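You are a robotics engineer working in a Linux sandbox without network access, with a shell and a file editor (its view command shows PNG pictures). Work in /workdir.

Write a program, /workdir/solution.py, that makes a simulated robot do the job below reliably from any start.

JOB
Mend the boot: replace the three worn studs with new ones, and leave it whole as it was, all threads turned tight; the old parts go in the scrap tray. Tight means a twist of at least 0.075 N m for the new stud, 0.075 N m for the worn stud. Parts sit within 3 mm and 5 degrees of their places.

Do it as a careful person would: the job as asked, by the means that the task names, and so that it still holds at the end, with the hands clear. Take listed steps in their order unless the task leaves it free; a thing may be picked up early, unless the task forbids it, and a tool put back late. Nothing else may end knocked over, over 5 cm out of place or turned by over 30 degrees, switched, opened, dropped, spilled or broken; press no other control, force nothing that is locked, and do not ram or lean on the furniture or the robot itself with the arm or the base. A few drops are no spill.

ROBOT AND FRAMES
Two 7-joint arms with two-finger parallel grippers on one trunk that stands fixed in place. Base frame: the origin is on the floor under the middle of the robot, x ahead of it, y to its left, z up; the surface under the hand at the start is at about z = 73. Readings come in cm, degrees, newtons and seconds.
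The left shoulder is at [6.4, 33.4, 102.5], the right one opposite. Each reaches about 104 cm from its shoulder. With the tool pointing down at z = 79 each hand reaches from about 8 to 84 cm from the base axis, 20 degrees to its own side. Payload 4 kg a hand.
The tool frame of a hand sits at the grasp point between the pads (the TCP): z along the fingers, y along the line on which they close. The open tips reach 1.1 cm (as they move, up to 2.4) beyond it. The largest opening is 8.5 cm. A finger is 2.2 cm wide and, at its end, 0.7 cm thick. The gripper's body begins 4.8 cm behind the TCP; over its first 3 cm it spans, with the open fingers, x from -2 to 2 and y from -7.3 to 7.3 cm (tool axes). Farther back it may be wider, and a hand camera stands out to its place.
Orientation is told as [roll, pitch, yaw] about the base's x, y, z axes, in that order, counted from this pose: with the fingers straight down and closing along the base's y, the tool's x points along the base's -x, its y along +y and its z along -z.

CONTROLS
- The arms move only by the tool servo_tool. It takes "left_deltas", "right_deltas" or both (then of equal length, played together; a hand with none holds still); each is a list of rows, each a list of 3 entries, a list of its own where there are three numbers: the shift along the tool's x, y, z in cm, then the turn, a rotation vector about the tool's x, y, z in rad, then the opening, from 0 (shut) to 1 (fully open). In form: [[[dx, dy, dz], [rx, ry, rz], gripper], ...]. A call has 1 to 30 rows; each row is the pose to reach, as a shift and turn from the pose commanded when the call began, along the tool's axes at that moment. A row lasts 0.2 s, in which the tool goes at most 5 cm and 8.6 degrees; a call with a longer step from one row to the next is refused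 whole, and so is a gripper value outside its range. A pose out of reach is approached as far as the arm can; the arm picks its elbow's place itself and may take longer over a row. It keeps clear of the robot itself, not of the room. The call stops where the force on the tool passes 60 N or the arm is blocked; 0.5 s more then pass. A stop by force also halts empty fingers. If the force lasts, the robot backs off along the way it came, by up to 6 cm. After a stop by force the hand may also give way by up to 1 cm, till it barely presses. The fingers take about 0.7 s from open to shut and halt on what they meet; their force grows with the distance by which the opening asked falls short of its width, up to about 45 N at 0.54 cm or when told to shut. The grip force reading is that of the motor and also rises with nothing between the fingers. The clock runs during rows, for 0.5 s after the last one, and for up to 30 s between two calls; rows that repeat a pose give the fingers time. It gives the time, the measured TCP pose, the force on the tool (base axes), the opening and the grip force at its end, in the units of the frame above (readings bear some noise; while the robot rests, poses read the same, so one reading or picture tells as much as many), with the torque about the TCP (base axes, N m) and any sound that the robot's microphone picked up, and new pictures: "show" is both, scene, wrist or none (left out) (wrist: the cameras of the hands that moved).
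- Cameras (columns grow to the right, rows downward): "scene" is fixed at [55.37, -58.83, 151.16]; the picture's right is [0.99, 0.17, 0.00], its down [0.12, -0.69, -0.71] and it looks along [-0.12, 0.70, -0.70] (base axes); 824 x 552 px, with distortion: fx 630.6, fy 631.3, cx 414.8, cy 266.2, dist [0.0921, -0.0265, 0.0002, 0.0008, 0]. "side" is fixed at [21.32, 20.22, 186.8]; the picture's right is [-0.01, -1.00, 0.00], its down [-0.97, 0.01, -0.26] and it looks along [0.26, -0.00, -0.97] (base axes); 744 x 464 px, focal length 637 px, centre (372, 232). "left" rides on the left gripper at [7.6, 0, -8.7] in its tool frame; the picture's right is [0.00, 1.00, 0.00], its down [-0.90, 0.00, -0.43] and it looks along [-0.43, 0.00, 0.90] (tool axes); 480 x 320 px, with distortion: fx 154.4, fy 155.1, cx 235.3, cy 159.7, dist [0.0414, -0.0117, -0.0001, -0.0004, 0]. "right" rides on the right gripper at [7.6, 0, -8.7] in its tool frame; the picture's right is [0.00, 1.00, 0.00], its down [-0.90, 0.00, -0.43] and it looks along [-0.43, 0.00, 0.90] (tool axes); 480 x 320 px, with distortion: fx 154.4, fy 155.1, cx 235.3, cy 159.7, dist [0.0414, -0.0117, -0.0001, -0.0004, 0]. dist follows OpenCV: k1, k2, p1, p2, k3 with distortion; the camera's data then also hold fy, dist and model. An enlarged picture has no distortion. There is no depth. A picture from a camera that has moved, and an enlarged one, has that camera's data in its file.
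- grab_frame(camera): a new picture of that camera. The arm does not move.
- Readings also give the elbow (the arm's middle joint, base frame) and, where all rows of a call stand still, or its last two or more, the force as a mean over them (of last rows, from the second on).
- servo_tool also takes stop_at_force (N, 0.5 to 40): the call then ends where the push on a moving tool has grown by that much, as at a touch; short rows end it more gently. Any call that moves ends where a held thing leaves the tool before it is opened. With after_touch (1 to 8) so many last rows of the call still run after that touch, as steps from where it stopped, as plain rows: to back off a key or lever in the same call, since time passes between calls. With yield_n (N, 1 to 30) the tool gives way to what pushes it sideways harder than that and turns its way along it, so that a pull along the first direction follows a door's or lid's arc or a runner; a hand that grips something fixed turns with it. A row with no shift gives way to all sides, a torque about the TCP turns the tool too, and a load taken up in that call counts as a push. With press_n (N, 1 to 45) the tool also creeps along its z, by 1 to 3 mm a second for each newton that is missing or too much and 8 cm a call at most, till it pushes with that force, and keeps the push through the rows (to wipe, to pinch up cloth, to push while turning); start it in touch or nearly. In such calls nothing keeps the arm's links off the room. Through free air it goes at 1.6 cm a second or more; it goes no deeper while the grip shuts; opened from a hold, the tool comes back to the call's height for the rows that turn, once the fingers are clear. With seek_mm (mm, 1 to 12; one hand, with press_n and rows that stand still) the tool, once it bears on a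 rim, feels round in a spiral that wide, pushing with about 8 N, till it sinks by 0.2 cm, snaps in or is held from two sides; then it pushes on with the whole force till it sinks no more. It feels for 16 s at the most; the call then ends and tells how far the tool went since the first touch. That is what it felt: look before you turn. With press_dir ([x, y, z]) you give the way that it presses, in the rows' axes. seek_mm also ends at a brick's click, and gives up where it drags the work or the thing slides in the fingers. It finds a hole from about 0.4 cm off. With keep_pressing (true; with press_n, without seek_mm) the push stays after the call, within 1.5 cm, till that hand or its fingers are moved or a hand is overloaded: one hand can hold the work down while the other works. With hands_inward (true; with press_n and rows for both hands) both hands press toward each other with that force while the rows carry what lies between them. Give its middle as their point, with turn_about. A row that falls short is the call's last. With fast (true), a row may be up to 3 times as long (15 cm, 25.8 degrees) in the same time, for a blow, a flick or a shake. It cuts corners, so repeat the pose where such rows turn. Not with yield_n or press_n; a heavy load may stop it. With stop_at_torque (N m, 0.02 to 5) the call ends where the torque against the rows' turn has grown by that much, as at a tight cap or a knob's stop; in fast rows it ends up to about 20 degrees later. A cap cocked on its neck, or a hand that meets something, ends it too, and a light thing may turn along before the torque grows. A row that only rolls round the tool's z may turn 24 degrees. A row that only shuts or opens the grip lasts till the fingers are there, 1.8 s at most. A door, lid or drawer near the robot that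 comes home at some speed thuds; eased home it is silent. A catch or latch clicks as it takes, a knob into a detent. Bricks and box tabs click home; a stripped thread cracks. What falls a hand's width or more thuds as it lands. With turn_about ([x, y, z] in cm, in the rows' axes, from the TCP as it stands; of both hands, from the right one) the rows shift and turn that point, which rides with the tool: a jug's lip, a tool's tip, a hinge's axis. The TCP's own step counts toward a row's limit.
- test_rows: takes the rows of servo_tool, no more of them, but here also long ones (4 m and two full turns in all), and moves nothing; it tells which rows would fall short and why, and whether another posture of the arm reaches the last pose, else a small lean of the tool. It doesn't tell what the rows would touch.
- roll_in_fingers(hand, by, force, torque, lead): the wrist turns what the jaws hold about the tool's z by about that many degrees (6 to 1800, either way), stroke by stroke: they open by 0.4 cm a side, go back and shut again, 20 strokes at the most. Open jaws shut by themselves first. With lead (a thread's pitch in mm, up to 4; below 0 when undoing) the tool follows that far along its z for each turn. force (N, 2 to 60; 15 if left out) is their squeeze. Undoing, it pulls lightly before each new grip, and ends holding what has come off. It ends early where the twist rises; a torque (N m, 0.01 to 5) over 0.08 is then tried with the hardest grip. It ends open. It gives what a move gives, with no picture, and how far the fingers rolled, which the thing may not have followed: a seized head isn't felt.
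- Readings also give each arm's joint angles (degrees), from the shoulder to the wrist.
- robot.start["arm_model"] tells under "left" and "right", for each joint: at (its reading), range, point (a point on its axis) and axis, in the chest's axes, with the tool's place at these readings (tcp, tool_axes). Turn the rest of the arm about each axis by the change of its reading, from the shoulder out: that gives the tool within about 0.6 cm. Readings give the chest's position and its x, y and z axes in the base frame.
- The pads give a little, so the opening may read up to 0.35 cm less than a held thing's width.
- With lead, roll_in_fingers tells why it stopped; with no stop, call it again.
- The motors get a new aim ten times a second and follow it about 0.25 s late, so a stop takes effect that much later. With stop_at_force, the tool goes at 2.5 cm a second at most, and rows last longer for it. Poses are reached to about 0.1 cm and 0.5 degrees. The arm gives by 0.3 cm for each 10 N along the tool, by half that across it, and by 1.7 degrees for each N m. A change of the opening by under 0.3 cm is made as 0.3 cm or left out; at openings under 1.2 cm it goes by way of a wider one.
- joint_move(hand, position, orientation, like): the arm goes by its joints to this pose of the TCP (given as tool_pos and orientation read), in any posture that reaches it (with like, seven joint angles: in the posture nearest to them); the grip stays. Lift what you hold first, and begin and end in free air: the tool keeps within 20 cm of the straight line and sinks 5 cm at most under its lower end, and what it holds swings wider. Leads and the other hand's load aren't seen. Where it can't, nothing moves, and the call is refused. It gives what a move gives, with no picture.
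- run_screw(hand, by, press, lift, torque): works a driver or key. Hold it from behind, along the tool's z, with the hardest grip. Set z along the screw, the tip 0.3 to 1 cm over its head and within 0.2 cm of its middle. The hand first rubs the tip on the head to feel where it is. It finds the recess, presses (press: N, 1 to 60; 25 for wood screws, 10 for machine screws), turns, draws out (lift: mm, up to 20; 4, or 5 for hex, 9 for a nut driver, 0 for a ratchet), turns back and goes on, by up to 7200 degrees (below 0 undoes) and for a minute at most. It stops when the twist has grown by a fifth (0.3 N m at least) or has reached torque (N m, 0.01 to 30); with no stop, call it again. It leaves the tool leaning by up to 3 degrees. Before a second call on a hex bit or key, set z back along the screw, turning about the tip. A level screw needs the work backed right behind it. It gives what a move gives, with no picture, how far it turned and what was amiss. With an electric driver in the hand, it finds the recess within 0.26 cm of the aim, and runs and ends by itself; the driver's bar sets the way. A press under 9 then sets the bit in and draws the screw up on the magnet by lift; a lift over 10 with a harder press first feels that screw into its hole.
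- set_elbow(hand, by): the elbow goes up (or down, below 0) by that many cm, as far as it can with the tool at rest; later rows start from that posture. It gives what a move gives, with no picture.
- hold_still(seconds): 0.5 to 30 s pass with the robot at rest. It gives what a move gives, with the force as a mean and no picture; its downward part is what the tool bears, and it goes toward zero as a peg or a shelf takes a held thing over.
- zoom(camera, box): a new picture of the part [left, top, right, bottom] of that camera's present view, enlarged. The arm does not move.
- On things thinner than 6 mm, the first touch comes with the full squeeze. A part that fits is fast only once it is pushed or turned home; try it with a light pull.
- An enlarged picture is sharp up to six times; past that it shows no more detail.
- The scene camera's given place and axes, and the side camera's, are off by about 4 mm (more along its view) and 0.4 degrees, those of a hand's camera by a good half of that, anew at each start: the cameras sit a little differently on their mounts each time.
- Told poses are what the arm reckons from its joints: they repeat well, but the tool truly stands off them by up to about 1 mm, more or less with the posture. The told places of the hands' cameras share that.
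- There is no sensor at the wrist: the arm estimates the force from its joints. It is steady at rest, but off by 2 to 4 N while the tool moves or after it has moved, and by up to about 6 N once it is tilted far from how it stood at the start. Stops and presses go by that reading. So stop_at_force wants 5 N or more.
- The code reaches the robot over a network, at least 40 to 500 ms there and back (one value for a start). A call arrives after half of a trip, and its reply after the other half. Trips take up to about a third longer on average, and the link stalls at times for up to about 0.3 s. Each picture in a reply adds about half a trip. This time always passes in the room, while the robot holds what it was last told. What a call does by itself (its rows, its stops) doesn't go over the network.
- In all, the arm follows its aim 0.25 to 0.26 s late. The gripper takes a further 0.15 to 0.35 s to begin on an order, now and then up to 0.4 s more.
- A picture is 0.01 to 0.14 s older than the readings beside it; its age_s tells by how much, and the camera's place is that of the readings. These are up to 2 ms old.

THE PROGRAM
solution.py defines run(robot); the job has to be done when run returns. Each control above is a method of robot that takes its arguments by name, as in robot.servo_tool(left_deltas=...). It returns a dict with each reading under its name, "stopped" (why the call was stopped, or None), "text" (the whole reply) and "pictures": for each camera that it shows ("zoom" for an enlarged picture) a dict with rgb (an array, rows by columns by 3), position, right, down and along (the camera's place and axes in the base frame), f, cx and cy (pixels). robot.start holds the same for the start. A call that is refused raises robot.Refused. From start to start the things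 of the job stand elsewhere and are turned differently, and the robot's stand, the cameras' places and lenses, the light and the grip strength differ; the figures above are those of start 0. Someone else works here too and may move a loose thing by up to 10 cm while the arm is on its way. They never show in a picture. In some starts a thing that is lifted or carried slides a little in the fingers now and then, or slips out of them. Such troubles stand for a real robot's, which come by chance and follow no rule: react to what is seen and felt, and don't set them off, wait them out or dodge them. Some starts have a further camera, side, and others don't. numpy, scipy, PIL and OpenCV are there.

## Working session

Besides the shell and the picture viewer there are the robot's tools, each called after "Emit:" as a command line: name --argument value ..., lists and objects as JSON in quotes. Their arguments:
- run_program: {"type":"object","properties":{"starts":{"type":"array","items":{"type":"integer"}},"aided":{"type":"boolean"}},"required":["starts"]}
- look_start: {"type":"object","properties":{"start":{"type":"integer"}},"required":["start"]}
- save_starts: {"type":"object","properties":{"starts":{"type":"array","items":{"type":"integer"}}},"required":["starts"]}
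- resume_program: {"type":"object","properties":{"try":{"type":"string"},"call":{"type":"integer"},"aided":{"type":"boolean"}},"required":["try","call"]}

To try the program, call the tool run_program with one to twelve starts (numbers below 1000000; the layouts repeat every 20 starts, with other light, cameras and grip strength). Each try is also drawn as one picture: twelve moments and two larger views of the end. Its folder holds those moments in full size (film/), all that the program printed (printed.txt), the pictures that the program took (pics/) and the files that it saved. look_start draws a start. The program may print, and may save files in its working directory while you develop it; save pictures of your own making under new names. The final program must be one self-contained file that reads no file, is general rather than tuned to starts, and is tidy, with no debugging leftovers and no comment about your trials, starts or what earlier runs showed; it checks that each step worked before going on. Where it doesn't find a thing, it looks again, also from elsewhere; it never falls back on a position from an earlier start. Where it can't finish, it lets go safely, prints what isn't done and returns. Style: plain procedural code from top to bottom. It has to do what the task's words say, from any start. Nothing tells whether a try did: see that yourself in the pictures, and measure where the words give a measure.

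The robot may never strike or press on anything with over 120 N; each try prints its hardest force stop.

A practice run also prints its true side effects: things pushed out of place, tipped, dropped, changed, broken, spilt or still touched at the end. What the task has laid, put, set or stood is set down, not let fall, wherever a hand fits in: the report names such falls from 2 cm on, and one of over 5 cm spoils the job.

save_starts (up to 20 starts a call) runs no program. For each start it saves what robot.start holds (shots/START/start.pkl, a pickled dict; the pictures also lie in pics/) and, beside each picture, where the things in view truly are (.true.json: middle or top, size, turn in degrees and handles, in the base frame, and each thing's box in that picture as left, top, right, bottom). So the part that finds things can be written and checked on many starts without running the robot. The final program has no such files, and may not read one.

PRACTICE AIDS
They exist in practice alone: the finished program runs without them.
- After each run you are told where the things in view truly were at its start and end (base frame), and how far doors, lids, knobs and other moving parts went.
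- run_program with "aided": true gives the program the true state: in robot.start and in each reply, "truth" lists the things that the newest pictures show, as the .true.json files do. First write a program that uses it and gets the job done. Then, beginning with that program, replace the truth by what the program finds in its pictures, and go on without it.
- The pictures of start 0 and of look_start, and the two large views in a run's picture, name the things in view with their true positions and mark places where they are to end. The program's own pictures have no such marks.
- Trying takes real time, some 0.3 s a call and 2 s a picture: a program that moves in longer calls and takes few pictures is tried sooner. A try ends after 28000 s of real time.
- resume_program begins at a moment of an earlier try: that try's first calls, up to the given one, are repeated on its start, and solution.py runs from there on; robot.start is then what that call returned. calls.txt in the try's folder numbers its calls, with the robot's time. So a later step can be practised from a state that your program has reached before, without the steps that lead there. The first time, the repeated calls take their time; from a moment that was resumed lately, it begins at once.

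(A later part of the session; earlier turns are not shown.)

View /workdir/runs/021_start51/film.png

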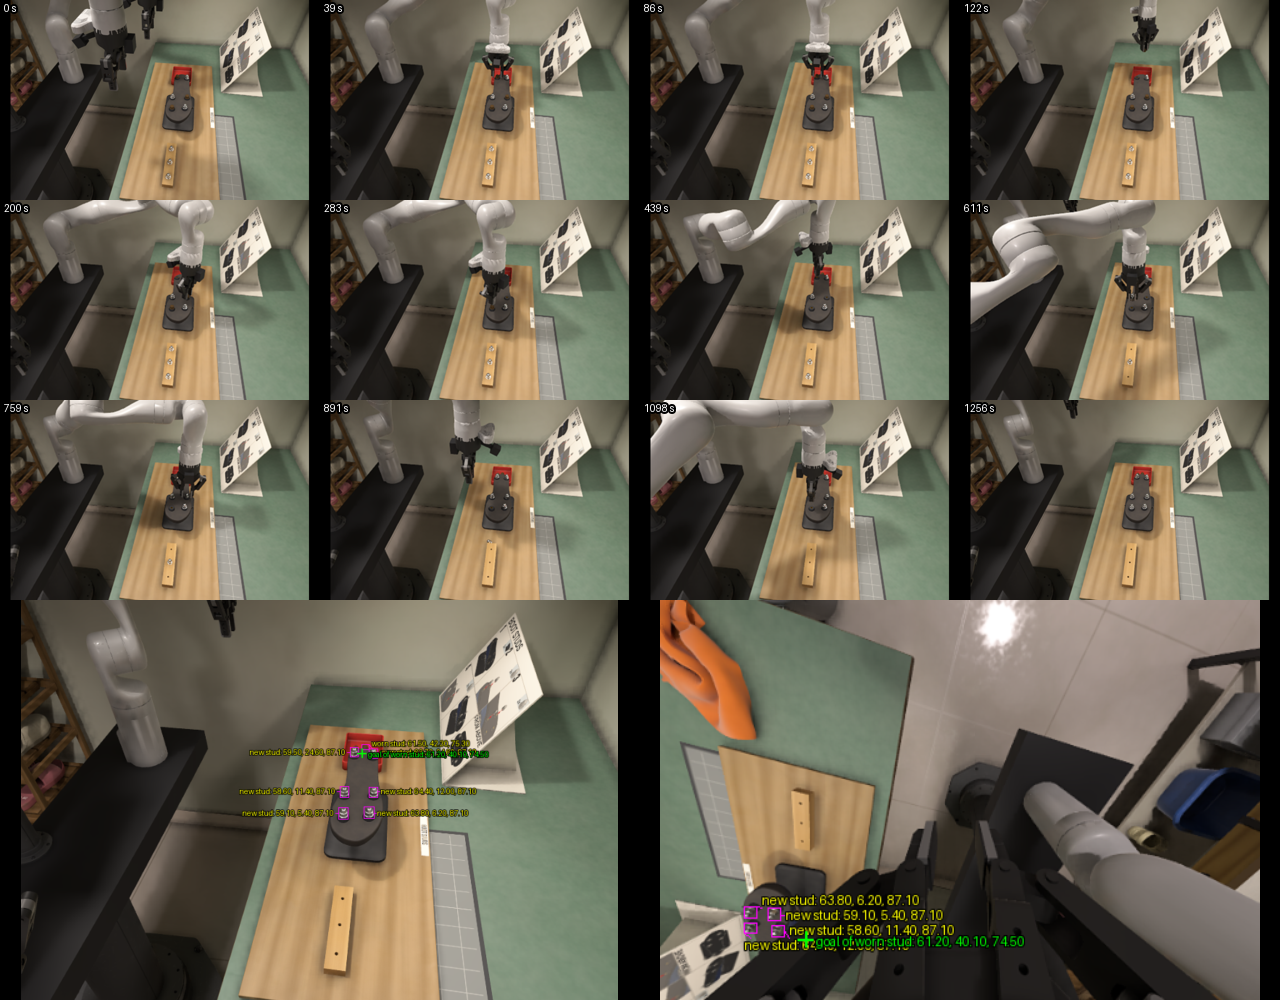

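```bash
cd /workdir && sed -n 1,560p solution.py
```

```text
"""Replace the three worn studs of a football boot with the spare ones. Lengths in cm, angles in degrees."""
import itertools

import cv2
import numpy as np
from scipy.spatial.transform import Rotation

# Rough heights, from the table and the sizes of the things on it; the exact ones are felt.
TABLE = 73.0
BOARD = TABLE + 1.1
TRAY_FLOOR = TABLE + 1.5
RACK = TABLE + 3.0
SOLE = TABLE + 13.5

# The studs. A stud's place is the middle of the top of its flange; its pose is (heading, tilt, twist).
WORN_STUDS = 3
NAME = {'worn': 'worn stud', 'new': 'new stud', 'socket': 'socket'}
TOP = {'worn': 1.05, 'new': 1.6}    # from the place up to the top of the head
SHANK = 0.55                        # from the place down to the end of the thread
HEX_WIDTH = 1.4
STUD_AREA = 2.45                    # as seen from above
PITCH = 0.08
TIGHT = 0.2                         # N m; well over the 0.075 that is asked, as the reading is rough
STANDING = [(0, 0, twist) for twist in range(0, 60, 6)]
FALLEN = ([(heading, 31, twist) for heading in range(0, 360, 20) for twist in range(0, 60, 15)]
          + [(heading, 104, 0) for heading in range(0, 360, 10)] + [(0, 180, twist) for twist in range(0, 60, 10)])
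GOOD_FIT = 0.45

# The hands. Heights are those of the TCP.
SIDE = {'left': 1, 'right': -1}
FULL_GAP = 8.5
CLEAR_GAP = 2.6
FINGERTIP = 2.4                     # how far the shut fingers reach beyond the TCP
GRIP = FINGERTIP + 0.12             # above the place of a stud that is held
CRUISE = SOLE + 6.7                 # a held stud passes over everything on the board
PUSH = 0.3                          # the arm gives this much under about 10 N
STROKE = 300
EASY_POSTURE = [0, 25, 0, 80, 0, 80, 0]
WRIST = 31.0                        # from the TCP back to the wrist joint
# The hand with its fingers a little open, as balls: towards its camera, across, above the fingertips, radius.
HAND = np.array([(x, y, 0.4, 0.45) for x in (-0.65, 0.65) for y in (-1.8, -1, 1, 1.8)]
                + [(0, -2.4, 4, 1.4), (0, 2.4, 4, 1.4), (0, -4.5, 7.5, 2), (0, 4.5, 7.5, 2),
                   (0, 0, 13, 4.2), (7.9, 0, 11.5, 2.2), (-4.7, 0, 11.5, 2.3)])

AHEAD = np.array([55.0, 0.0, SOLE])  # where to look first
UP = np.array([0.0, 0.0, 1.0])
STILL = (0.0, 0.0, 0.0)
TRIES = 6

# What the program knows at present; note_start() and read_layout() name its parts.
state = {}


class Setback(Exception):
    """A step did not work out."""


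# ---------------------------------------------------------------- pictures

def project(camera, points):
    offset = np.asarray(points, float) - camera['position']
    depth = np.maximum(offset @ camera['along'], 1e-3)
    x, y = offset @ camera['right'] / depth, offset @ camera['down'] / depth
    return np.stack([camera['cx'] + camera['f'] * x, camera['cy'] + camera['f'] * y], -1)


def ray(camera, pixel):
    way = (camera['along'] + camera['right'] * (pixel[0] - camera['cx']) / camera['f']
           + camera['down'] * (pixel[1] - camera['cy']) / camera['f'])
    return way / np.linalg.norm(way)


def on_level(camera, pixel, height):
    way = ray(camera, pixel)
    return camera['position'] + way * (height - camera['position'][2]) / way[2]


def plan_view(picture, height, middle, half, cell):
    """The picture as a map of a level plane: its colours, the place of each cell, and which cells are in view."""
    steps = np.arange(-half, half, cell)
    x, y = np.meshgrid(middle[0] + steps, middle[1] + steps)
    places = np.dstack([x, y, np.full_like(x, height)])
    pixels = project(picture, places).astype(np.float32)
    smooth = cv2.GaussianBlur(picture['rgb'].astype(np.float32), (0, 0), 0.7)
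    colours = cv2.remap(smooth, pixels, None, cv2.INTER_LINEAR, borderMode=cv2.BORDER_REPLICATE)
    in_view = ((pixels >= 0) & (pixels < picture['rgb'].shape[1::-1])).all(2)
    return colours, places, in_view


def warmth(colours):
    """High on wood, rust and brass; near zero on steel and on the sole."""
    return np.log((colours[..., 0] + 4) / (colours[..., 2] + 4))


def is_red(colours):
    red, green, blue = np.moveaxis(colours + 4, -1, 0)
    return (red > 1.45 * green) & (np.log(red / green) > 2.5 * np.log(green / blue) + 0.1)


def opened(mask, thinnest):
    return cv2.morphologyEx(mask.astype(np.uint8), cv2.MORPH_OPEN, np.ones((thinnest, thinnest), np.uint8))


def grown(mask, cells):
    return cv2.dilate(mask.astype(np.uint8), np.ones((2 * cells + 1, 2 * cells + 1), np.uint8)) > 0


def largest_patch(mask, thinnest, within=True):
    """The patch of a mask that has the most cells `within` another one."""
    _, labels = cv2.connectedComponents(opened(mask, thinnest))
    sizes = np.bincount(labels[(labels > 0) & within], minlength=1)
    return (labels > 0) & (labels == sizes.argmax())


def hull_of(mask):
    filled = np.zeros(mask.shape, np.uint8)
    if mask.any():
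        cv2.fillConvexPoly(filled, cv2.convexHull(cv2.findNonZero(mask.astype(np.uint8))), 1)
    return filled > 0


def read_layout(picture):
    """Middles of the tray and the boot, and outline, middle and long axis of the board under them; or None."""
    cell = 0.25
    colours, places, in_view = plan_view(picture, BOARD, picture['position'], 70, cell)
    red, green, blue = np.moveaxis(colours + 4, -1, 0)
    tray = largest_patch(in_view & is_red(colours), 9)
    wooden = ~is_red(colours) & (red > 0.97 * green) & (green > 1.12 * blue) & (red < 2 * green) & (red > 70)
    wood = largest_patch(in_view & wooden, 9, grown(tray, 12))
    if not 60 < tray.sum() * cell ** 2 < 260 or wood.sum() * cell ** 2 < 600:
        return None
    dark = (red < 0.62 * np.median(red[wood])) & (warmth(colours) < np.median(warmth(colours)[wood]) - 0.3)
    boot = largest_patch(hull_of(wood) & ~tray & dark, 13)
    if boot.sum() * cell ** 2 < 180:
        return None
    outline = cv2.convexHull(places[wood][:, :2].astype(np.float32))
    middle, size, turn = cv2.minAreaRect(outline)
    middle, turn = np.array([*middle, BOARD]), np.radians(turn + 90 * (size[0] < size[1]))
    along = np.array([np.cos(turn), np.sin(turn), 0])
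    return {'tray': on_level(picture, project(picture, places[tray].mean(0)), TRAY_FLOOR + 1.5),
            'boot': on_level(picture, project(picture, places[boot].mean(0)), SOLE - 2),
            'board': outline, 'middle': middle, 'along': along * np.sign((places[tray].mean(0) - middle) @ along)}


def circle_of(level, radius, count=16):
    """For each cell, the values on a circle about it."""
    return np.array([np.roll(level, (round(radius * np.sin(angle)), round(radius * np.cos(angle))), (0, 1))
                     for angle in np.linspace(0, 2 * np.pi, count, endpoint=False)])


def around(level, radius, share):
    """For each cell, the value that this share of a circle about it stays under."""
    return np.sort(circle_of(level, radius), 0)[int(16 * share)]


def read_spots(picture, kind, height, middle):
    """Places on a level where something stands out as a worn stud, a new one, a socket or any small thing would.

    Gives (place, contrast) pairs, the clearest first.
    """
    cell = 0.1
    colours, places, in_view = plan_view(picture, height, middle, 22, cell)
    if kind == 'any':
        level = np.log(colours + 20)
        oddness = np.linalg.norm(circle_of(level, 2.2 / cell, 32) - level, axis=3).min(0)
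        contrast = 3 * cv2.GaussianBlur(np.minimum(oddness, 0.3), (0, 0), 0.45 / cell)
    else:
        level = cv2.GaussianBlur(warmth(colours), (0, 0), 0.1 / cell)
        if kind == 'worn':
            contrast = around(level, 0.6 / cell, 0.2) - around(level, 1.35 / cell, 0.65)
        elif kind == 'socket':
            contrast = around(level, 0.35 / cell, 0.3) - around(level, 0.8 / cell, 0.65)
        else:
            contrast = around(level, 1.35 / cell, 0.15) - cv2.GaussianBlur(level, (0, 0), 0.33 / cell)
        contrast[grown(is_red(colours), 2)] = 0
    contrast = cv2.GaussianBlur(contrast * in_view, (0, 0), 1.0)
    spots = []
    while len(spots) < 16 and contrast.max() > 0.08:
        row, column = np.unravel_index(contrast.argmax(), contrast.shape)
        spots.append((places[row, column], contrast[row, column]))
        cv2.circle(contrast, (int(column), int(row)), int(1.6 / cell), 0, -1)
    return spots


def edge_field(rgb):
    """Direction of the edges as (cos 2a, sin 2a), faded out where they are faint."""
    level = np.log(cv2.GaussianBlur(rgb.astype(np.float32), (0, 0), 1.0) + 25)
    gy, gx = np.gradient(level, axis=(0, 1))
    xx, yy, xy = (gx * gx).mean(2), (gy * gy).mean(2), (gx * gy).mean(2)
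    size = np.sqrt(xx + yy)
    return np.dstack([xx - yy, 2 * xy]) / ((size + 1e-6) * (size + 0.008))[..., None]


def ring(radius, height, corners=24):
    angles = (np.arange(corners) + 0.5) * 2 * np.pi / corners
    return np.stack([radius * np.cos(angles), radius * np.sin(angles), np.full(corners, height)], 1)


def solids(kind):
    """The convex parts of a stud or socket from the lowest up, each as a stack of rings."""
    if kind == 'socket':
        return [[ring(radius, 0)] for radius in (0.96, 0.45, 0.275)]
    head = {'worn': [(0.64, 0.72), (0.64, 0.82)],
            'new': [(0.61, 0.72), (0.59, 1.03), (0.5, 1.33), (0.25, 1.52), (0, 1.59)]}
    return [[ring(0.19, -0.62), ring(0.19, -0.2)], [ring(0.89, -0.2), ring(0.89, 0)],
            [ring(0.82, 0, 6), ring(0.82, 0.72, 6)], [ring(*size) for size in head[kind]]]


def pose_of(heading, tilt, twist):
    """A stud's axes: its head tilted towards `heading`, and turned by `twist` about its own axis."""
    return Rotation.from_euler('ZYZ', [heading, tilt, twist], degrees=True).as_matrix()


def drawing(picture, kind, place, angles, half):
    """The edges that the picture would show of a stud or socket, in the form of an edge field."""
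    pose = pose_of(*angles)
    eye = (picture['position'] - place) @ pose
    origin = project(picture, place) - half
    pattern = np.zeros((2 * half + 1, 2 * half + 1, 2), np.float32)
    for solid in solids(kind)[::1 if eye[2] > 0 else -1]:
        rings = (project(picture, place + np.array(solid) @ pose.T) - origin).astype(np.float32)
        faces = [cv2.convexHull(rings.reshape(-1, 2))[:, 0], rings[-1 if eye[2] > 0 else 0]]
        if len(solid[0]) == 6:
            faces += [rings[[0, 0, 1, 1], [i - 1, i, i, i - 1]] for i in range(6)
                      if (solid[0][i - 1] + solid[0][i]) @ eye > 0]
        for face in faces:
            cv2.fillConvexPoly(pattern, np.round(face).astype(np.int32), (0, 0))
            for a, b in zip(face, np.roll(face, 1, 0)):
                normal = 2 * np.arctan2(b[0] - a[0], a[1] - b[1])
                edge = float(np.cos(normal)), float(np.sin(normal))
                cv2.line(pattern, np.round(a).astype(int), np.round(b).astype(int), edge)
    return pattern


def match(picture, kind, place, poses, within=2.2):
    """Fit a stud or socket near `place`: (quality from 0 to 1, pixel of its origin, its heading, tilt and twist)."""
    field = edge_field(picture['rgb'])
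    scale = picture['f'] / np.linalg.norm(picture['position'] - place)
    half = int(2.0 * scale)

    def ranked(edges, middle, slack, trials):
        corner = np.round(project(picture, middle)).astype(int) - half - slack
        size = 2 * (half + slack) + 1
        window = cv2.warpAffine(edges, np.float32([[1, 0, -corner[0]], [0, 1, -corner[1]]]), (size, size))
        fits = []
        for angles in trials:
            pattern = drawing(picture, kind, middle, angles, half)
            length = np.count_nonzero(pattern.any(2))
            _, total, _, peak = cv2.minMaxLoc(cv2.matchTemplate(window, pattern, cv2.TM_CCORR))
            pixel = corner + half + np.array(peak)
            fits.append((total / length ** 0.6, total / length, pixel, np.array(angles, float)))
        return sorted(fits, key=lambda fit: -fit[0])

    rough, fine = ranked(cv2.GaussianBlur(field, (0, 0), 0.03 * scale), place, int(within * scale), poses), []
    for tilt in {angles[1] for angles in poses}:
        for _, _, pixel, angles in [fit for fit in rough if fit[3][1] == tilt][:2]:
            turns = range(-8, 9, 2) if tilt % 180 else [0]
            nearby = [angles + (turn, 0, twist) for turn in turns for twist in (-4, -2, 0, 2, 4)]
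            fine += ranked(field, on_level(picture, pixel, place[2]), int(0.3 * scale), nearby)
    return max(fine, key=lambda fit: fit[0])[1:]


def crossing(pictures, pixels):
    """The point nearest to the rays through these pixels."""
    across = [np.eye(3) - np.outer(way, way) for way in map(ray, pictures, pixels)]
    return np.linalg.solve(sum(across), sum(a @ picture['position'] for a, picture in zip(across, pictures)))



# ---------------------------------------------------------------- places

def wrap(angle, period=360):
    return (angle + period / 2) % period - period / 2


def bearing(way):
    return np.degrees(np.arctan2(way[1], way[0]))


def direction(heading, tilt=90):
    return pose_of(heading, tilt, 0)[:, 2]


def apart(a, b):
    return np.hypot(a[0] - b[0], a[1] - b[1])


def at_height(place, height):
    return np.array([place[0], place[1], height], float)


def on_sole(place):
    return place[2] > SOLE - 3


def on_board(place, margin=0.0):
    return cv2.pointPolygonTest(state['board'], (float(place[0]), float(place[1])), True) > margin


def board_axes():
    """Across the board, and along it towards the tray."""
    return np.array([np.cross(state['along'], UP), state['along']])


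def board_place(across, along):
    return state['middle'] + [across, along] @ board_axes()


def clearing():
    """A bare part of the board beside the rack, neither near to the robot nor far from it."""
    return min(board_place(-11, -20), board_place(11, -20), key=lambda place: abs(place[0] - 48))


def from_boot(place):
    """Bearing and distance of a place from the boot's spine."""
    way = at_height(place - state['boot'], 0)
    way -= np.clip(way @ state['along'], -8.5, 8.5) * state['along']
    return bearing(way), np.linalg.norm(way)


def off_box(places, middle, half_sizes):
    """How far places lie outside a rectangle that is set square on the board; below zero inside it."""
    return (np.abs((places - middle) @ board_axes().T) - half_sizes).max(-1)


def off_tray(places):
    return off_box(places, state['tray'], (4.8, 6.3))


def crowding(middle, side, lean):
    """How badly a hand with its fingertips at `middle` would cut into the board, the boot, the tray and the rack."""
    balls = middle + HAND[:, :3] @ pose_of(side, lean, 0).T
    things = [(np.abs(off_tray(balls)) - 0.15, TRAY_FLOOR + 2.4)]
    things += [(off_box(balls, hole, (1.4, 2.8)), RACK + 1) for hole in state['rack']]
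    if not on_sole(middle):
        things.append((off_box(balls, state['boot'], (5, 13.5)), SOLE + 1))
    gaps = np.array([np.maximum(beside, balls[:, 2] - top) - HAND[:, 3] for beside, top in things])
    return (np.minimum(gaps - 0.3, 0) ** 2).sum()


# ---------------------------------------------------------------- arms

def reading(hand, name):
    return state['reply'][hand + '_' + name]


def position(hand):
    return np.array(reading(hand, 'tool_pos'), float)


def tool_axes(hand):
    return Rotation.from_euler('xyz', reading(hand, 'orientation'), degrees=True).as_matrix() * [-1, 1, -1]


def facing(hand):
    """The bearing at which the hand's camera stands out; the fingers close across it."""
    return bearing(tool_axes(hand)[:, 0])


def roll(hand):
    """How far the last joint stands from the middle of its range, about the tool's z."""
    arm = state['arms'][hand]
    return reading(hand, 'joint angles')[6] * np.sign(np.dot(arm['axis'][6], arm['tool_axes'][2]))


def reach_left(hand, target, pointing=-UP):
    """How much reach is to spare with the TCP at `target`, and how much room to the shoulder and the other arm."""
    base, shoulder, elbow, wrist = (np.array(state['arms'][hand]['point'][joint]) for joint in (0, 1, 3, 5))
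    length = np.linalg.norm(elbow - shoulder) + np.linalg.norm(wrist - elbow)
    shoulder = state['reply']['chest position'] + at_height(base, shoulder[2])
    stretch = np.linalg.norm(target - WRIST * pointing - shoulder)
    return min(length - stretch, 3 * (stretch - 24), 24 + SIDE[hand] * target[1])


def ease(hand, *places):
    return min(reach_left(hand, at_height(place, CRUISE)) for place in places)


def best_hand(*places):
    return max(SIDE, key=lambda hand: ease(hand, *places))


def holds(hand):
    """Whether the fingers were told to shut, and something keeps them apart."""
    return state['gap', hand] == 0 and reading(hand, 'finger_gap') > 0.5


def note(hand, reply):
    """Keep a reply, and notice when the stud that the hand carries is gone."""
    state['reply'] = reply
    if hand == state['carrier'] and reading(hand, 'finger_gap') < 0.5:
        state.update(carrier=None, started=None, lost=position(hand))
        raise Setback('the stud has slipped out of the fingers')


def play(robot, hand, rows, **limits):
    """Run rows of (shift, turn, gap between the fingers); tells whether the call was stopped."""
    state['gap', hand] = rows[-1][2]
    rows = [[[float(v) for v in shift], [float(v) for v in turn], gap / FULL_GAP] for shift, turn, gap in rows]
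    note(hand, robot.servo_tool(**{hand + '_deltas': rows}, **limits))
    return bool(state['reply']['stopped'])


def set_gap(robot, hand, gap):
    play(robot, hand, [(STILL, STILL, gap)])


def back_off(robot, hand, distance, gap):
    """Draw back along the fingers, then set their gap."""
    shift = (0, 0, -distance)
    play(robot, hand, [(shift, STILL, state['gap', hand])] * 2 + [(shift, STILL, gap)])


def let_go(robot, hand, distance=0.0):
    state['carrier'] = None
    back_off(robot, hand, distance, CLEAR_GAP)


def travel(robot, hand, target, pointing=-UP, step=4.0, **limits):
    """Go straight to `target` and swing the fingers to `pointing`; tells whether something stopped the hand."""
    shift, way = (target - position(hand)) @ tool_axes(hand), pointing @ tool_axes(hand)
    turn = np.cross(UP, way) / np.sinc(np.arccos(min(way[2], 1)) / np.pi)
    count = int(np.clip(np.ceil(max(np.linalg.norm(shift) / step, np.linalg.norm(turn) / 0.12)), 1, 29))
    parts = np.minimum(np.arange(1, count + 2) / count, 1)
    return play(robot, hand, [(shift * part, turn * part, state['gap', hand]) for part in parts], **limits)


def sink(robot, hand, target, pointing=-UP):
    """Go down among the things on the board, slowly enough to stop at any of them."""
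    if travel(robot, hand, target, pointing, step=1.0, stop_at_force=15):
        raise Setback('something is in the way of the %s hand' % hand)


def centre_on(robot, hand, place):
    for _ in range(3):
        if apart(position(hand), place) < 0.045:
            return
        travel(robot, hand, at_height(place, position(hand)[2]))


def feel(robot, hand, target, pointing=-UP):
    """Creep towards `target` until a small push meets something; gives the place of the touch, or None."""
    way = (target - position(hand)) / np.linalg.norm(target - position(hand))
    for _ in range(4):
        if not travel(robot, hand, target, pointing, step=0.2, stop_at_force=5):
            break
        touch = position(hand)
        travel(robot, hand, touch + PUSH * way, pointing)
        if (position(hand) - touch) @ way < PUSH / 2:
            return touch
    return None


def lift_free(robot, hand):
    """Draw back a little with what the hand grips; tells whether it came along."""
    pointing = tool_axes(hand)[:, 2]
    target = position(hand) - 1.2 * pointing
    return any(not travel(robot, hand, target, pointing, step=0.2, stop_at_force=7) for _ in range(2))


def turning_rows(degrees, advance, gap):
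    count = max(1, int(np.ceil(abs(degrees) / 23.5)))
    parts = np.minimum(np.arange(1, count + 2) / count, 1)
    return [((0, 0, advance * part), (0, 0, np.radians(degrees) * part), gap) for part in parts]


def spin(robot, hand, degrees):
    if abs(degrees) > 1:
        play(robot, hand, turning_rows(degrees, 0, state['gap', hand]))


def face(robot, hand, side, period=360, near=0):
    """Spin the hand's camera to the bearing `side`, or to the repeat of it that leaves the roll nearest `near`."""
    spin(robot, hand, near - roll(hand) + wrap(facing(hand) - side + roll(hand) - near, period))


def rise(robot, hand):
    """Go up to where the hand passes over everything on the board; a leaning hand first backs out."""
    pointing = tool_axes(hand)[:, 2]
    if position(hand)[2] < CRUISE - 0.5:
        if hand != state['carrier'] and holds(hand):
            set_gap(robot, hand, CLEAR_GAP)
        if pointing[2] > -0.99:
            travel(robot, hand, position(hand) - 6 * pointing, pointing)
        travel(robot, hand, at_height(position(hand), max(position(hand)[2], CRUISE)))


def home(hand):
    """A place high above the table that the hand reaches with ease."""
    return np.array([45, 28 * SIDE[hand], TABLE + 36])


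def unwind(robot, hand):
    """Bring the arm back to a posture far from the ends of its joints."""
    travel(robot, hand, at_height(position(hand), home(hand)[2]))
    travel(robot, hand, home(hand))
    note(hand, robot.joint_move(hand=hand, position=home(hand).tolist(), orientation=[0, 0, 180], like=EASY_POSTURE))


def cross_to(robot, hand, target):
    """Go to `target` above everything on the board."""
    rise(robot, hand)
    for again in (False, True):
        if again or np.abs(reading(hand, 'joint angles')[:5:2]).max() > 130:
            unwind(robot, hand)
        if apart(position(hand), target) > 8 and abs(roll(hand)) > 100:
            spin(robot, hand, np.sign(roll(hand)) * 90 - roll(hand))
        stopped = travel(robot, hand, at_height(target, max(target[2], CRUISE)))
        if not stopped and apart(position(hand), target) < 1.5:
            return
    raise Setback('the %s hand did not get where it was sent' % hand)


def park(robot, hand):
    cross_to(robot, hand, np.array([30, 39 * SIDE[hand], TABLE + 35]))
    state['out'].discard(hand)


def fly(robot, hand, target):
    """Bring one hand above `target`, with the other one out of its way."""
    for other in state['out'] - {hand}:
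        park(robot, other)
    state['out'].add(hand)
    cross_to(robot, hand, target)


# ---------------------------------------------------------------- looking

def enlarge(robot, hand, place, width):
    """An enlarged picture from the hand's camera, `width` of its pixels wide, about `place`."""
    camera = dict(state['camera', hand])
    camera.update({name: tool_axes(hand) @ camera[name] for name in ('position', 'right', 'down', 'along')})
    camera['position'] += position(hand)
    whole = np.array(camera['rgb'].shape[1::-1])
    size = np.round(whole * min(1, width / whole[0]))
    corner = np.clip(np.round(project(camera, place) - size / 2), 0, whole - size)
    return robot.zoom(camera=hand, box=[int(v) for v in (*corner, *(corner + size))])['pictures']['zoom']


def look_down(robot, place, height, width):
    """A picture from as nearly straight above `place` as a hand gets; a hand with a stud keeps the work."""
    target = at_height(place, height) - [state['camera', 'left']['position'][0], 0, 0]
    hand = state['carrier'] or best_hand(target)
    if not state['carrier'] and len(state['out']) == 1 and reach_left(*state['out'], target) > 0:
        hand, = state['out']
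    way = at_height(home(hand), height) - target
    steps = [target + part * way for part in np.linspace(0, 1, 40)]
    fly(robot, hand, next((step for step in steps if reach_left(hand, step) > 2), steps[-1]))
    face(robot, hand, 0)
    return enlarge(robot, hand, place, width)


def survey(robot):
    """Find the board, the boot and the tray; places noted on the boot move along with it."""
    expected = state.get('boot', AHEAD)
    for shift in ([0, 0, 0], [0, 15, 0], [0, -15, 0], [-10, 0, 0], [0, 30, 0], [8, 0, 0]):
        viewpoint = at_height(expected + shift, BOARD)
        layout = read_layout(look_down(robot, viewpoint, TABLE + 39, np.inf))
        if layout and apart(layout['boot'], viewpoint) > 4:
            layout = read_layout(look_down(robot, layout['boot'], TABLE + 39, np.inf))
```

```bash
cd /workdir && sed -n 560,1069p solution.py
```

```text
            layout = read_layout(look_down(robot, layout['boot'], TABLE + 39, np.inf))
        if layout:
            state.update(layout)
            moved = at_height(state['boot'] - expected, 0)
            state['legs'] = [(hand, socket + moved) for hand, socket in state['legs']]
            for name in ('socket', 'started'):
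                if state[name] is not None:
                    state[name] = state[name] + moved
            return
    raise Setback('the board with the boot and the tray is not to be seen')


def find_on_boot(robot, kind, expected):
    """Places of the worn studs or the empty sockets; looks from further places while some are missing."""
    height, least = (SOLE + 0.5, 0.17) if kind == 'worn' else (SOLE, 0.28)
    best = []
    for shift in ([0, 0, 0], [0, 6, 0], [0, -6, 0], [-5, 0, 0]):
        spots = read_spots(look_down(robot, state['boot'] + shift, TABLE + 26, 300), kind, height, state['boot'])
        places = [at_height(place, SOLE) for place, contrast in spots
                  if contrast > least and apart(place, state['boot']) < 13]
        best = max(best, places[:max(expected, 1)], key=len)
        if len(best) >= expected:
            break
    return best


def find_spares(robot, expected):
    """Places of the new studs that stand in the rack."""
    best = []
    for along in (-23, -16, -30, 0, 23):
        middle = at_height(board_place(0, along), RACK)
        spots = read_spots(look_down(robot, middle, TABLE + 26, 260), 'new', RACK + 0.5, middle)
        places = [at_height(place, RACK) for place, contrast in spots
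                  if contrast > 0.2 and on_board(place, 1) and from_boot(place)[1] > 6]
        best = max(best, places[:expected], key=len)
        if len(best) >= expected:
            break
    return best


def look_in_tray(robot, hand):
    """The clearest spot on the tray's floor, and how many studs lie in the tray."""
    fly(robot, hand, at_height(state['tray'], CRUISE))
    face(robot, hand, from_boot(state['tray'])[0])
    cell = 0.1
    picture = enlarge(robot, hand, state['tray'], 200)
    colours, places, in_view = plan_view(picture, TRAY_FLOOR + 1, state['tray'], 15, cell)
    floor = largest_patch(in_view & is_red(colours), 3)
    tray = hull_of(floor)
    things = opened(tray & ~floor, 7)
    if not 100 < tray.sum() * cell ** 2 < 180:
        raise Setback('the tray is not where it was seen')
    to_wall, to_things = (cv2.distanceTransform(mask.astype(np.uint8), cv2.DIST_L2, 5) for mask in (tray, floor))
    room = np.minimum(to_wall * cell - 1.5, to_things * cell)
    return places[np.unravel_index(room.argmax(), room.shape)], round(things.sum() * cell ** 2 / STUD_AREA)


def locate(robot, hand, kind, guess, poses=STANDING):
    """Measure a stud or socket from two opposite sides, so that the camera's own errors cancel: (place, pose).

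    Beside the boot or off the board the hand stays high, and a little to the side that has more room.
    """
    side, distance = from_boot(guess)
    aside = 0 * UP
    if not on_sole(guess) and (distance < 10 or not on_board(guess)):
        aside = direction(side) * (5 if distance < 20 else -5)
    fly(robot, hand, at_height(guess + aside, CRUISE))
    if not on_sole(guess):
        face(robot, hand, side + 90, 180)
        if not aside.any():
            sink(robot, hand, at_height(guess, RACK + 9))
    for _ in range(2):
        first = enlarge(robot, hand, guess, 80)
        quality, pixel, pose = match(first, kind, guess, poses, 2.2 if poses is STANDING else 1.2)
        guess = on_level(first, pixel, guess[2])
        if quality < GOOD_FIT:
            raise Setback('no %s where it was seen' % NAME[kind])
        if apart(guess + aside, position(hand)) < 1.0:
            break
        travel(robot, hand, at_height(guess + aside, position(hand)[2]))
    spin(robot, hand, -180 if roll(hand) > 0 else 180)
    second = enlarge(robot, hand, guess, 80)
    quality_2, pixel_2, pose_2 = match(second, kind, guess, poses, 1.5)
    place = crossing([first, second], [pixel, pixel_2])
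    miss = np.linalg.norm(project(second, place) - pixel_2)
    if quality_2 < GOOD_FIT or abs(place[2] - guess[2]) > 2.5 or miss > 25:
        raise Setback('the two views of a %s disagree' % NAME[kind])
    return place, pose if quality > quality_2 else pose_2


def may_stand(place):
    """Whether a stud that stands upright at this place is one that belongs there."""
    if on_sole(place):
        return state['socket'] is None or apart(place, state['socket']) > 2.5
    return any(apart(place, known) < 2.5 for known in state['spares'])


def spot_lost(robot, kind, viewpoint):
    """Places where a stud seems to lie astray, as seen from above `viewpoint`; the likeliest first."""
    picture = look_down(robot, viewpoint, TABLE + 30, 300)
    hand, = state['out']
    found = []
    for height in (SOLE, BOARD + 0.8):
        for place, contrast in read_spots(picture, 'any', height, viewpoint):
            over_boot = from_boot(on_level(picture, project(picture, place), SOLE))[1] < 5.5
            wanted = off_box(place, state['middle'], (23, 35)) < 0 and off_tray(place) > 0
            if contrast < 0.42 or over_boot != on_sole(place) or not wanted:
                continue
            close = enlarge(robot, hand, place, 80)
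            fits = {other: match(close, other, place, STANDING, 1.0) for other in NAME}
            fits['fallen'] = match(close, kind, place, FALLEN, 1.0)
            best = max(fits, key=lambda name: fits[name][0])
            quality, pixel, _ = fits[best]
            if quality > GOOD_FIT + 0.03 and (best == 'fallen' or best != 'socket' and not may_stand(place)):
                found.append((quality, on_level(close, pixel, height)))
    return [place for _, place in sorted(found, key=lambda pair: -pair[0])]


def find_lost(robot, kind):
    """Search the boot, the board and the table round it for the stud that was lost: (place, pose)."""
    last_seen = at_height(state['lost'], BOARD)
    viewpoints = [board_place(across, along) for across in (-11, 11) for along in (-24, 0, 24)]
    for viewpoint in sorted([last_seen] + viewpoints, key=lambda place: apart(place, last_seen)):
        for guess in spot_lost(robot, kind, viewpoint):
            try:
                place, pose = locate(robot, best_hand(guess), kind, guess, STANDING + FALLEN)
            except Setback:
                continue
            if pose[1] or not may_stand(place):
                state['lost'] = place
                return place, pose
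    state['lost'] = None
    raise Setback('the %s that was lost is not to be seen' % NAME[kind])


# ---------------------------------------------------------------- handling a standing stud

def take_hold(robot, hand, kind, guess, near_roll):
    """Grip a standing stud by its flats, just above the flange.

    On the sole the last joint ends near `near_roll`; lower down, the hand's camera keeps away from the boot.
    """
    fly(robot, hand, at_height(guess, CRUISE))
    set_gap(robot, hand, 0)
    place, (_, _, flats) = locate(robot, hand, kind, guess)
    if on_sole(place):
        face(robot, hand, flats + 90, 60, near_roll)
    else:
        away = from_boot(place)[0]
        face(robot, hand, away + wrap(flats + 90 - away, 60))
    top = place + (TOP[kind] + FINGERTIP) * UP
    travel(robot, hand, top + 1.3 * UP)
    touch = feel(robot, hand, top - 1.3 * UP)
    if touch is None:
        raise Setback('the top of the %s was not felt' % NAME[kind])
    place[2] += touch[2] - top[2]
    back_off(robot, hand, PUSH + 0.5, CLEAR_GAP)
    travel(robot, hand, place + GRIP * UP, step=0.4, stop_at_force=8)
    centre_on(robot, hand, place)
    if abs(position(hand)[2] - place[2] - GRIP) > 0.06:
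        travel(robot, hand, place + GRIP * UP)
    set_gap(robot, hand, 0)
    if not HEX_WIDTH - 0.1 < reading(hand, 'finger_gap') < HEX_WIDTH + 0.2:
        let_go(robot, hand)
        raise Setback('the fingers missed the flats of the %s' % NAME[kind])


def unscrew(robot, hand):
    """Turn the gripped stud out, stroke by stroke under a light pull; tells whether it came to follow the hand."""
    lead = PITCH * STROKE / 360
    for _ in range(12):
        before = position(hand)
        play(robot, hand, [(STILL, STILL, 0)] + turning_rows(-STROKE, -lead - PUSH, 0))
        if position(hand)[2] > before[2] + lead + PUSH / 3:
            if lift_free(robot, hand):
                return True
            travel(robot, hand, at_height(position(hand), before[2] + lead + PUSH))
        turn_back = [((0, 0, PUSH), turn, CLEAR_GAP) for _, turn, _ in turning_rows(STROKE, 0, CLEAR_GAP)]
        play(robot, hand, [((0, 0, PUSH), STILL, gap) for gap in (0, 0, CLEAR_GAP)] + turn_back)
    return False


def take_out(robot, hand, kind, guess):
    """Take a stud out of a socket or out of the rack; one that sticks, or slides down in the fingers, is left there."""
    take_hold(robot, hand, kind, guess, STROKE / 2)
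    state['spares'] = [place for place in state['spares'] if apart(place, guess) > 2.5]
    state.update(carrier=hand, socket=guess if on_sole(guess) else None)
    came = unscrew(robot, hand) if on_sole(guess) else lift_free(robot, hand)
    if not came or reading(hand, 'finger_gap') < HEX_WIDTH - 0.1:
        feel(robot, hand, position(hand) - 2 * UP)
        let_go(robot, hand, PUSH)
        raise Setback('the %s does not come out with the fingers' % NAME[kind])
    state.update(lost=None, started=None)


def start_thread(robot, hand, guess):
    """Set the held stud on a socket and turn it until a pull shows that the thread has caught; then let go."""
    state['socket'] = guess
    place, _ = locate(robot, hand, 'socket', guess)
    seat = place + (SHANK + GRIP) * UP
    for attempt in range(4):
        spin(robot, hand, -165 - roll(hand))
        travel(robot, hand, seat + 1.3 * UP)
        centre_on(robot, hand, seat)
        if feel(robot, hand, seat - 1.3 * UP) is None:
            raise Setback('the socket was not felt')
        if attempt:
            play(robot, hand, [(STILL, STILL, 0)] * 3, press_n=8, seek_mm=4)
        play(robot, hand, turning_rows(330, PITCH, 0))
        seated = position(hand)[2]
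        state['carrier'] = None
        back_off(robot, hand, 2 * PUSH, 0)
        if position(hand)[2] < seated + 0.12 or not holds(hand):
            let_go(robot, hand, -PUSH * holds(hand))
            state['started'] = place + SHANK * UP
            return
        state['carrier'] = hand
        travel(robot, hand, at_height(position(hand), seat[2] + 1.3))
    state['lost'] = position(hand)
    raise Setback('the thread does not catch')


def screw_home(robot, hand):
    """Run the gripped stud down by long strokes, then tighten it by short ones that feel the twist rise.

    It counts as tight once a further try meets the full twist and turns it no more.
    """
    for _ in range(4):
        resists = play(robot, hand, turning_rows(STROKE, PITCH * STROKE / 360, 0), stop_at_torque=0.3)
        resists = resists or reading(hand, 'finger_gap') > HEX_WIDTH + 0.12
        set_gap(robot, hand, CLEAR_GAP)
        face(robot, hand, facing(hand), 60, -STROKE / 2)
        if resists:
            break
        set_gap(robot, hand, 0)
    for again in range(6):
        note(hand, robot.roll_in_fingers(hand=hand, by=900, force=25, torque=TIGHT, lead=10 * PITCH))
        stopped, rolled = state['reply']['stopped'] or '', state['reply'].get('fingers rolled', 0)
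        if again and 'twist' in stopped and rolled < 20:
            set_gap(robot, hand, CLEAR_GAP)
            return
    raise Setback('the new stud does not get tight')


def lay_in_tray(robot, hand):
    """Set the held stud down on the clearest part of the tray's floor."""
    spot, _ = look_in_tray(robot, hand)
    rest = at_height(spot, TRAY_FLOOR + SHANK + GRIP)
    travel(robot, hand, at_height(spot, CRUISE))
    sink(robot, hand, rest + 3 * UP)
    touch = feel(robot, hand, rest - 1.5 * UP)
    if touch is None or touch[2] > rest[2] + 1.5:
        raise Setback('the floor of the tray was not felt')
    let_go(robot, hand, PUSH)
    rise(robot, hand)


# ---------------------------------------------------------------- handling a fallen stud

def pinch(robot, hand, middle, side, lean, clearance):
    """Grip what lies at `middle`, with the fingertips just off the surface; tells whether a stud came along.

    The hand's camera stands at the bearing `side`, and the hand leans that way.
    """
    pointing = -direction(side, lean)
    target = middle - FINGERTIP * pointing
    fly(robot, hand, at_height(target - 6 * pointing, CRUISE))
    face(robot, hand, side)
    set_gap(robot, hand, CLEAR_GAP + 0.4)
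    sink(robot, hand, target - 6 * pointing, pointing)
    feel(robot, hand, target + 2 * pointing, pointing)
    back_off(robot, hand, PUSH + clearance, 0)
    if 1.25 < reading(hand, 'finger_gap') < 1.9 and lift_free(robot, hand) and reading(hand, 'finger_gap') > 1.25:
        state['carrier'] = hand
        return True
    let_go(robot, hand)
    return False


def awkwardness(hand, middle, side, lean):
    """How ill a grip suits the room about it and the reach of the arm, which has to keep over the board."""
    wrist = middle + (FINGERTIP + WRIST) * direction(side, lean)
    overhang = off_box(wrist, state['middle'], (24 if lean else np.inf, 36))
    overreach = 2 - reach_left(hand, middle + FINGERTIP * UP, -direction(side, lean))
    return crowding(middle, side, lean) + max(overhang, 0) + max(overreach, 0)


def choose_grip(hand, middle, pose, to_tip, failed):
    """The (place, side, lean) of a grip across a fallen stud's axis, from a side that has room and has not `failed`.

    A stud that is to be tipped up afterwards is taken from the side of its head, with the hand leaning.
    """
    heading, tilt, _ = pose
    grips = []
    for side, lean, shift in itertools.product(heading + np.arange(0, 360, 15), (0, 12, 25, 35), (0, -0.5, 0.5)):
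        place = middle + shift * direction(side)
        cost = awkwardness(hand, place, side, lean) + abs(shift) / 4
        cost += sum(abs(wrap(side - other, 180)) < 25 for other in failed)
        cost += np.sin(np.radians(side - heading)) ** 2 / 2 if tilt % 180 else 0
        cost += abs(lean - 25) / 100 + abs(wrap(side - heading)) / 180 if to_tip else lean / 200
        grips.append((cost, place, side, lean))
    cost, *grip = min(grips, key=lambda grip: grip[0])
    if cost > 3:
        raise Setback('the hand has no room at the stud that has fallen')
    return grip


def pick_up(robot, hand, kind, place, pose):
    """Pick up a stud that lies astray; after a miss, measure it afresh and come from another side."""
    failed = []
    for _ in range(3):
        if failed:
            place, pose = locate(robot, hand, kind, place, STANDING + FALLEN)
        to_tip = kind == 'new' and pose[1] > 90 and apart(place, clearing()) < 5
        middle, side, lean = choose_grip(hand, place + 0.3 * direction(*pose[:2]), pose, to_tip, failed)
        if pinch(robot, hand, middle, side, lean, 0.1):
            return
        failed.append(side)
    raise Setback('the %s cannot be picked up' % NAME[kind])


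def put_aside(robot, hand):
    """Set the held stud down in the clearing; the hand of that side tips it back, to make it lean on its shank."""
    inward = bearing(state['along'])
    pointing = -direction(inward, -45 if hand == best_hand(clearing()) else 0)
    target = clearing() - FINGERTIP * pointing
    fly(robot, hand, at_height(target, CRUISE))
    face(robot, hand, inward)
    sink(robot, hand, target + 4 * UP, pointing)
    if feel(robot, hand, target - UP, pointing) is None:
        raise Setback('the board was not felt')
    let_go(robot, hand, PUSH)
    state['lost'] = clearing()
    rise(robot, hand)


# ---------------------------------------------------------------- the job

def take_stock(robot):
    """Find the things of the job."""
    survey(robot)
    state['rack'] = find_spares(robot, WORN_STUDS)
    state['spares'] = list(state['rack'])


def scrapped(robot):
    """How many studs lie in the tray."""
    return look_in_tray(robot, best_hand(state['tray']))[1]


def scrap_worn(robot, remaining):
    """Bring one worn stud into the tray, from the boot or from where it has fallen."""
    if not state['carrier'] and state['lost'] is not None:
        if scrapped(robot) > WORN_STUDS - remaining:
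            return
        place, pose = find_lost(robot, 'worn')
        if on_sole(place) and not pose[1]:
            take_out(robot, best_hand(place, state['tray']), 'worn', place)
        else:
            pick_up(robot, best_hand(place, state['tray']), 'worn', place, pose)
    elif not state['carrier']:
        worn = find_on_boot(robot, 'worn', remaining)
        if not worn:
            state['lost'] = state['boot']
            raise Setback('no worn stud is to be seen on the boot')
        place = min(worn, key=lambda place: apart(place, state['tray']))
        take_out(robot, best_hand(place, state['tray']), 'worn', place)
    lay_in_tray(robot, state['carrier'])


def check_tray(robot):
    """See that all worn studs lie in the tray, and fetch one that does not."""
    state['lost'] = state['tray']
    scrap_worn(robot, 1)
    if scrapped(robot) < WORN_STUDS:
        raise Setback('a worn stud is missing from the tray')


def plan_fit(robot, remaining, sources):
    """Choose one of the (hand, stud) `sources`, and its (hand, socket) legs to the socket farthest from the rack.

    Where no hand reaches both the stud and that socket, the stud changes hands in another socket.
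    """
    def worth(plan):
        (first, stud), legs = plan
        stops = [stud] + [socket for _, socket in legs]
        return min(ease(hand, stops[i], stops[i + 1]) for i, (hand, _) in enumerate(legs)), ease(first, stud)

    sockets = find_on_boot(robot, 'socket', remaining)
    if not sockets:
        raise Setback('no empty socket is to be seen')
    goal, *others = sorted(sockets, key=lambda socket: -apart(socket, clearing()))
    plans = [(source, [(source[0], goal)]) for source in sources]
    if max(map(worth, plans))[0] < 1.5:
        plans += [(source, [(source[0], via), (taker, goal)])
                  for source in sources for via in others for taker in SIDE if taker != source[0]]
    source, state['legs'] = max(plans, key=worth)
    return source


def regain_new(robot, remaining):
    """Get hold of the lost new stud by its head; one that has fallen is first made to lean on its shank."""
    for _ in range(6):
        if state['carrier']:
            put_aside(robot, state['carrier'])
        place, (heading, tilt, twist) = find_lost(robot, 'new')
        hand = best_hand(place)
        if not tilt and (on_sole(place) or any(apart(place, hole) < 1 for hole in state['rack'])):
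            take_out(robot, hand, 'new', place)
        elif tilt < 45 and apart(place, clearing()) < 5:
            if not pinch(robot, hand, place, heading + 180, -tilt, 0.25 if tilt else 0.9):
                continue
        else:
            pick_up(robot, best_hand(place, clearing()), 'new', place, (heading, tilt, twist))
            continue
        state['lost'] = place
        plan_fit(robot, remaining, [(hand, place)])
        state['lost'] = None
        return
    raise Setback('the new stud that has fallen cannot be stood up')


def fit_new(robot, remaining):
    """Bring one new stud from the rack into a socket, and turn it tight."""
    while state['legs'] or state['started'] is None:
        if state['lost'] is not None:
            regain_new(robot, remaining)
        elif state['started'] is not None:
            take_out(robot, state['legs'][0][0], 'new', state['started'])
        elif not state['carrier']:
            spares = find_spares(robot, remaining)
            if not spares:
                state['lost'] = clearing()
                raise Setback('no spare stud is to be seen')
            hand, spare = plan_fit(robot, remaining, list(itertools.product(SIDE, spares)))
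            take_out(robot, hand, 'new', spare)
        start_thread(robot, *state['legs'][0])
        state['legs'].pop(0)
    hand = best_hand(state['started'])
    take_hold(robot, hand, 'new', state['started'], -STROKE / 2)
    screw_home(robot, hand)


def check_boot(robot):
    """See that the boot has no worn stud and no empty socket left."""
    if find_on_boot(robot, 'worn', 0):
        raise Setback('a worn stud is still on the boot')
    if find_on_boot(robot, 'socket', 0):
        raise Setback('a socket is still empty')


def clear_hands(robot):
    """Set down what a hand still holds, and take the hands away from the board."""
    if state['carrier']:
        put_aside(robot, state['carrier'])
    for hand in list(state['out']):
        park(robot, hand)


def persist(robot, step, *arguments):
    """Do a step; after a setback look over the board afresh and go on from there. Tells whether it worked."""
    state.update(socket=None, started=None, lost=None, legs=[])
    for attempt in range(TRIES):
        try:
            if attempt:
                survey(robot)
            step(robot, *arguments)
            return True
        except (Setback, robot.Refused) as setback:
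            print('Setback: %s.' % setback)
    return False


def note_start(robot):
    """Set up what the program knows; each hand's camera is kept in the axes of its tool."""
    state.update(
        reply=robot.start,              # the newest readings
        arms=robot.start['arm_model'],
        out=set(SIDE),                  # the hands that are not parked
        carrier=None,                   # the hand that holds a loose stud
        rack=[],                        # the holes of the rack
        spares=[],                      # those of them that still hold their stud
        socket=None,                    # the socket that is being worked on
        started=None,                   # where a new stud has caught its thread, but is not tight yet
        lost=None,                      # where a stud that is astray was last known to be
        legs=[])                        # the (hand, socket) moves that the new stud has yet to make
    for hand in SIDE:
        camera = dict(robot.start['pictures'][hand])
        camera['position'] = camera['position'] - position(hand)
        camera.update({name: camera[name] @ tool_axes(hand) for name in ('position', 'right', 'down', 'along')})
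        state['camera', hand], state['gap', hand] = camera, FULL_GAP


def run(robot):
    note_start(robot)
    countdown = range(WORN_STUDS, 0, -1)
    steps = [('taking a worn stud to the tray', scrap_worn, remaining) for remaining in countdown]
    steps += [('getting all worn studs into the tray', check_tray)]
    steps += [('fitting a new stud and turning it tight', fit_new, remaining) for remaining in countdown]
    steps += [('making the boot whole', check_boot)]
    undone = []
    if not persist(robot, take_stock):
        steps, undone = [], ['the whole job']
    for name, step, *arguments in steps:
        if not persist(robot, step, *arguments):
            undone.append(name)
            persist(robot, clear_hands)
    if not persist(robot, clear_hands):
        undone.append('clearing the hands')
    print('Not done: %s.' % '; '.join(undone) if undone else 'The boot is mended.')
```

```bash
cd /workdir
awk '$2>800 && $2<1130' runs/021_start51/calls.txt | awk '{printf "%s:%s:%s ", $1,$2,substr($4,1,4)}' | fold -w 200; echo; ls runs/021_start51/pics | grep png | tr '\n' ' ' | fold -w 200; echo; ls runs/021_start51/film
```

```text
308:802.9:roll 309:814.7:roll 310:816.0:serv 311:817.1:serv 312:819.5:serv 313:820.5:serv 314:820.6:zoom 315:822.7:serv 316:822.8:zoom 317:825.8:serv 318:828.8:serv 319:830.2:serv 320:831.2:serv 321:8
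32.8:serv 322:836.8:serv 323:836.9:zoom 324:840.9:serv 325:841.0:zoom 326:845.8:serv 327:846.8:serv 328:849.8:serv 329:850.8:serv 330:852.6:serv 331:854.3:serv 332:855.5:serv 333:857.7:serv 334:859.3:
serv 335:860.7:serv 336:861.7:serv 337:865.6:serv 338:868.2:serv 339:868.3:zoom 340:870.0:serv 341:870.1:zoom 342:870.6:zoom 343:872.7:zoom 344:875.4:zoom 345:877.9:zoom 346:880.1:zoom 347:882.8:zoom 
348:885.3:zoom 349:888.0:zoom 350:890.9:zoom 351:892.7:zoom 352:894.6:zoom 353:899.5:serv 354:900.5:serv 355:902.7:serv 356:909.5:join 357:911.9:serv 358:912.9:serv 359:913.0:zoom 360:918.3:serv 361:9
18.3:zoom 362:921.5:serv 363:925.7:serv 364:927.0:serv 365:931.9:serv 366:938.1:serv 367:939.0:serv 368:940.7:serv 369:942.9:serv 370:944.0:serv 371:945.6:serv 372:947.0:serv 373:949.7:serv 374:955.8:
serv 375:960.3:serv 376:961.3:serv 377:962.9:serv 378:964.1:serv 379:966.3:serv 380:967.9:serv 381:969.8:serv 382:969.9:zoom 383:970.4:zoom 384:973.3:zoom 385:976.9:serv 386:978.4:serv 387:982.5:serv 
388:982.5:zoom 389:989.0:serv 390:989.0:zoom 391:994.0:serv 392:995.0:serv 393:998.7:serv 394:1000.0:serv 395:1004.9:serv 396:1010.9:serv 397:1011.9:serv 398:1013.5:serv 399:1015.5:serv 400:1016.8:ser
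v 401:1018.6:serv 402:1019.6:serv 403:1022.6:serv 404:1028.7:serv 405:1033.2:serv 406:1034.2:serv 407:1035.8:serv 408:1037.0:serv 409:1039.2:serv 410:1040.7:serv 411:1042.7:serv 412:1042.8:zoom 413:10
43.3:zoom 414:1046.9:zoom 415:1050.5:serv 416:1051.9:serv 417:1056.0:serv 418:1056.0:zoom 419:1062.8:serv 420:1062.8:zoom 421:1067.3:serv 422:1068.5:serv 423:1072.4:serv 424:1073.7:serv 425:1078.8:ser
v 426:1084.7:serv 427:1085.7:serv 428:1087.4:serv 429:1089.4:serv 430:1090.6:serv 431:1092.4:serv 432:1094.0:serv 433:1096.2:serv 434:1096.2:zoom 435:1097.8:serv 436:1097.9:zoom 437:1102.0:serv 438:11
02.1:zoom 439:1103.8:serv 440:1104.8:serv 441:1105.8:serv 442:1109.0:serv 443:1110.0:serv 444:1115.9:serv 445:1117.0:serv 446:1118.6:serv 447:1119.8:serv 448:1121.1:serv 449:1124.8:serv 450:1127.9:ser
v 451:1129.1:serv 
000_left.png 000_right.png 000_scene.png 000_side.png 007_zoom.png 010_zoom.png 012_zoom.png 014_zoom.png 019_zoom.png 022_zoom.png 064_zoom.png 075_zoom.png 080_zoom.png 082_zoom.png 120_zoom.png 131
_zoom.png 135_zoom.png 137_zoom.png 166_zoom.png 175_zoom.png 177_zoom.png 181_zoom.png 183_zoom.png 189_zoom.png 191_zoom.png 203_zoom.png 205_zoom.png 218_zoom.png 220_zoom.png 254_zoom.png 256_zoom
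.png 265_zoom.png 267_zoom.png 278_zoom.png 281_zoom.png 295_zoom.png 297_zoom.png 314_zoom.png 317_zoom.png 329_zoom.png 331_zoom.png 367_zoom.png 369_zoom.png 376_zoom.png 378_zoom.png 393_zoom.png 
395_zoom.png 396_zoom.png 397_zoom.png 398_zoom.png 399_zoom.png 400_zoom.png 401_zoom.png 402_zoom.png 403_zoom.png 404_zoom.png 406_zoom.png 407_zoom.png 414_zoom.png 416_zoom.png 438_zoom.png 439_z
oom.png 440_zoom.png 444_zoom.png 447_zoom.png 470_zoom.png 471_zoom.png 472_zoom.png 476_zoom.png 478_zoom.png 492_zoom.png 495_zoom.png 497_zoom.png 512_zoom.png 514_zoom.png 549_zoom.png 551_zoom.p
ng 
00_0s.png
01_39s.png
02_86s.png
03_122s.png
04_200s.png
05_283s.png
06_439s.png
07_611s.png
08_759s.png
09_891s.png
10_1098s.png
11_1256s.png
```

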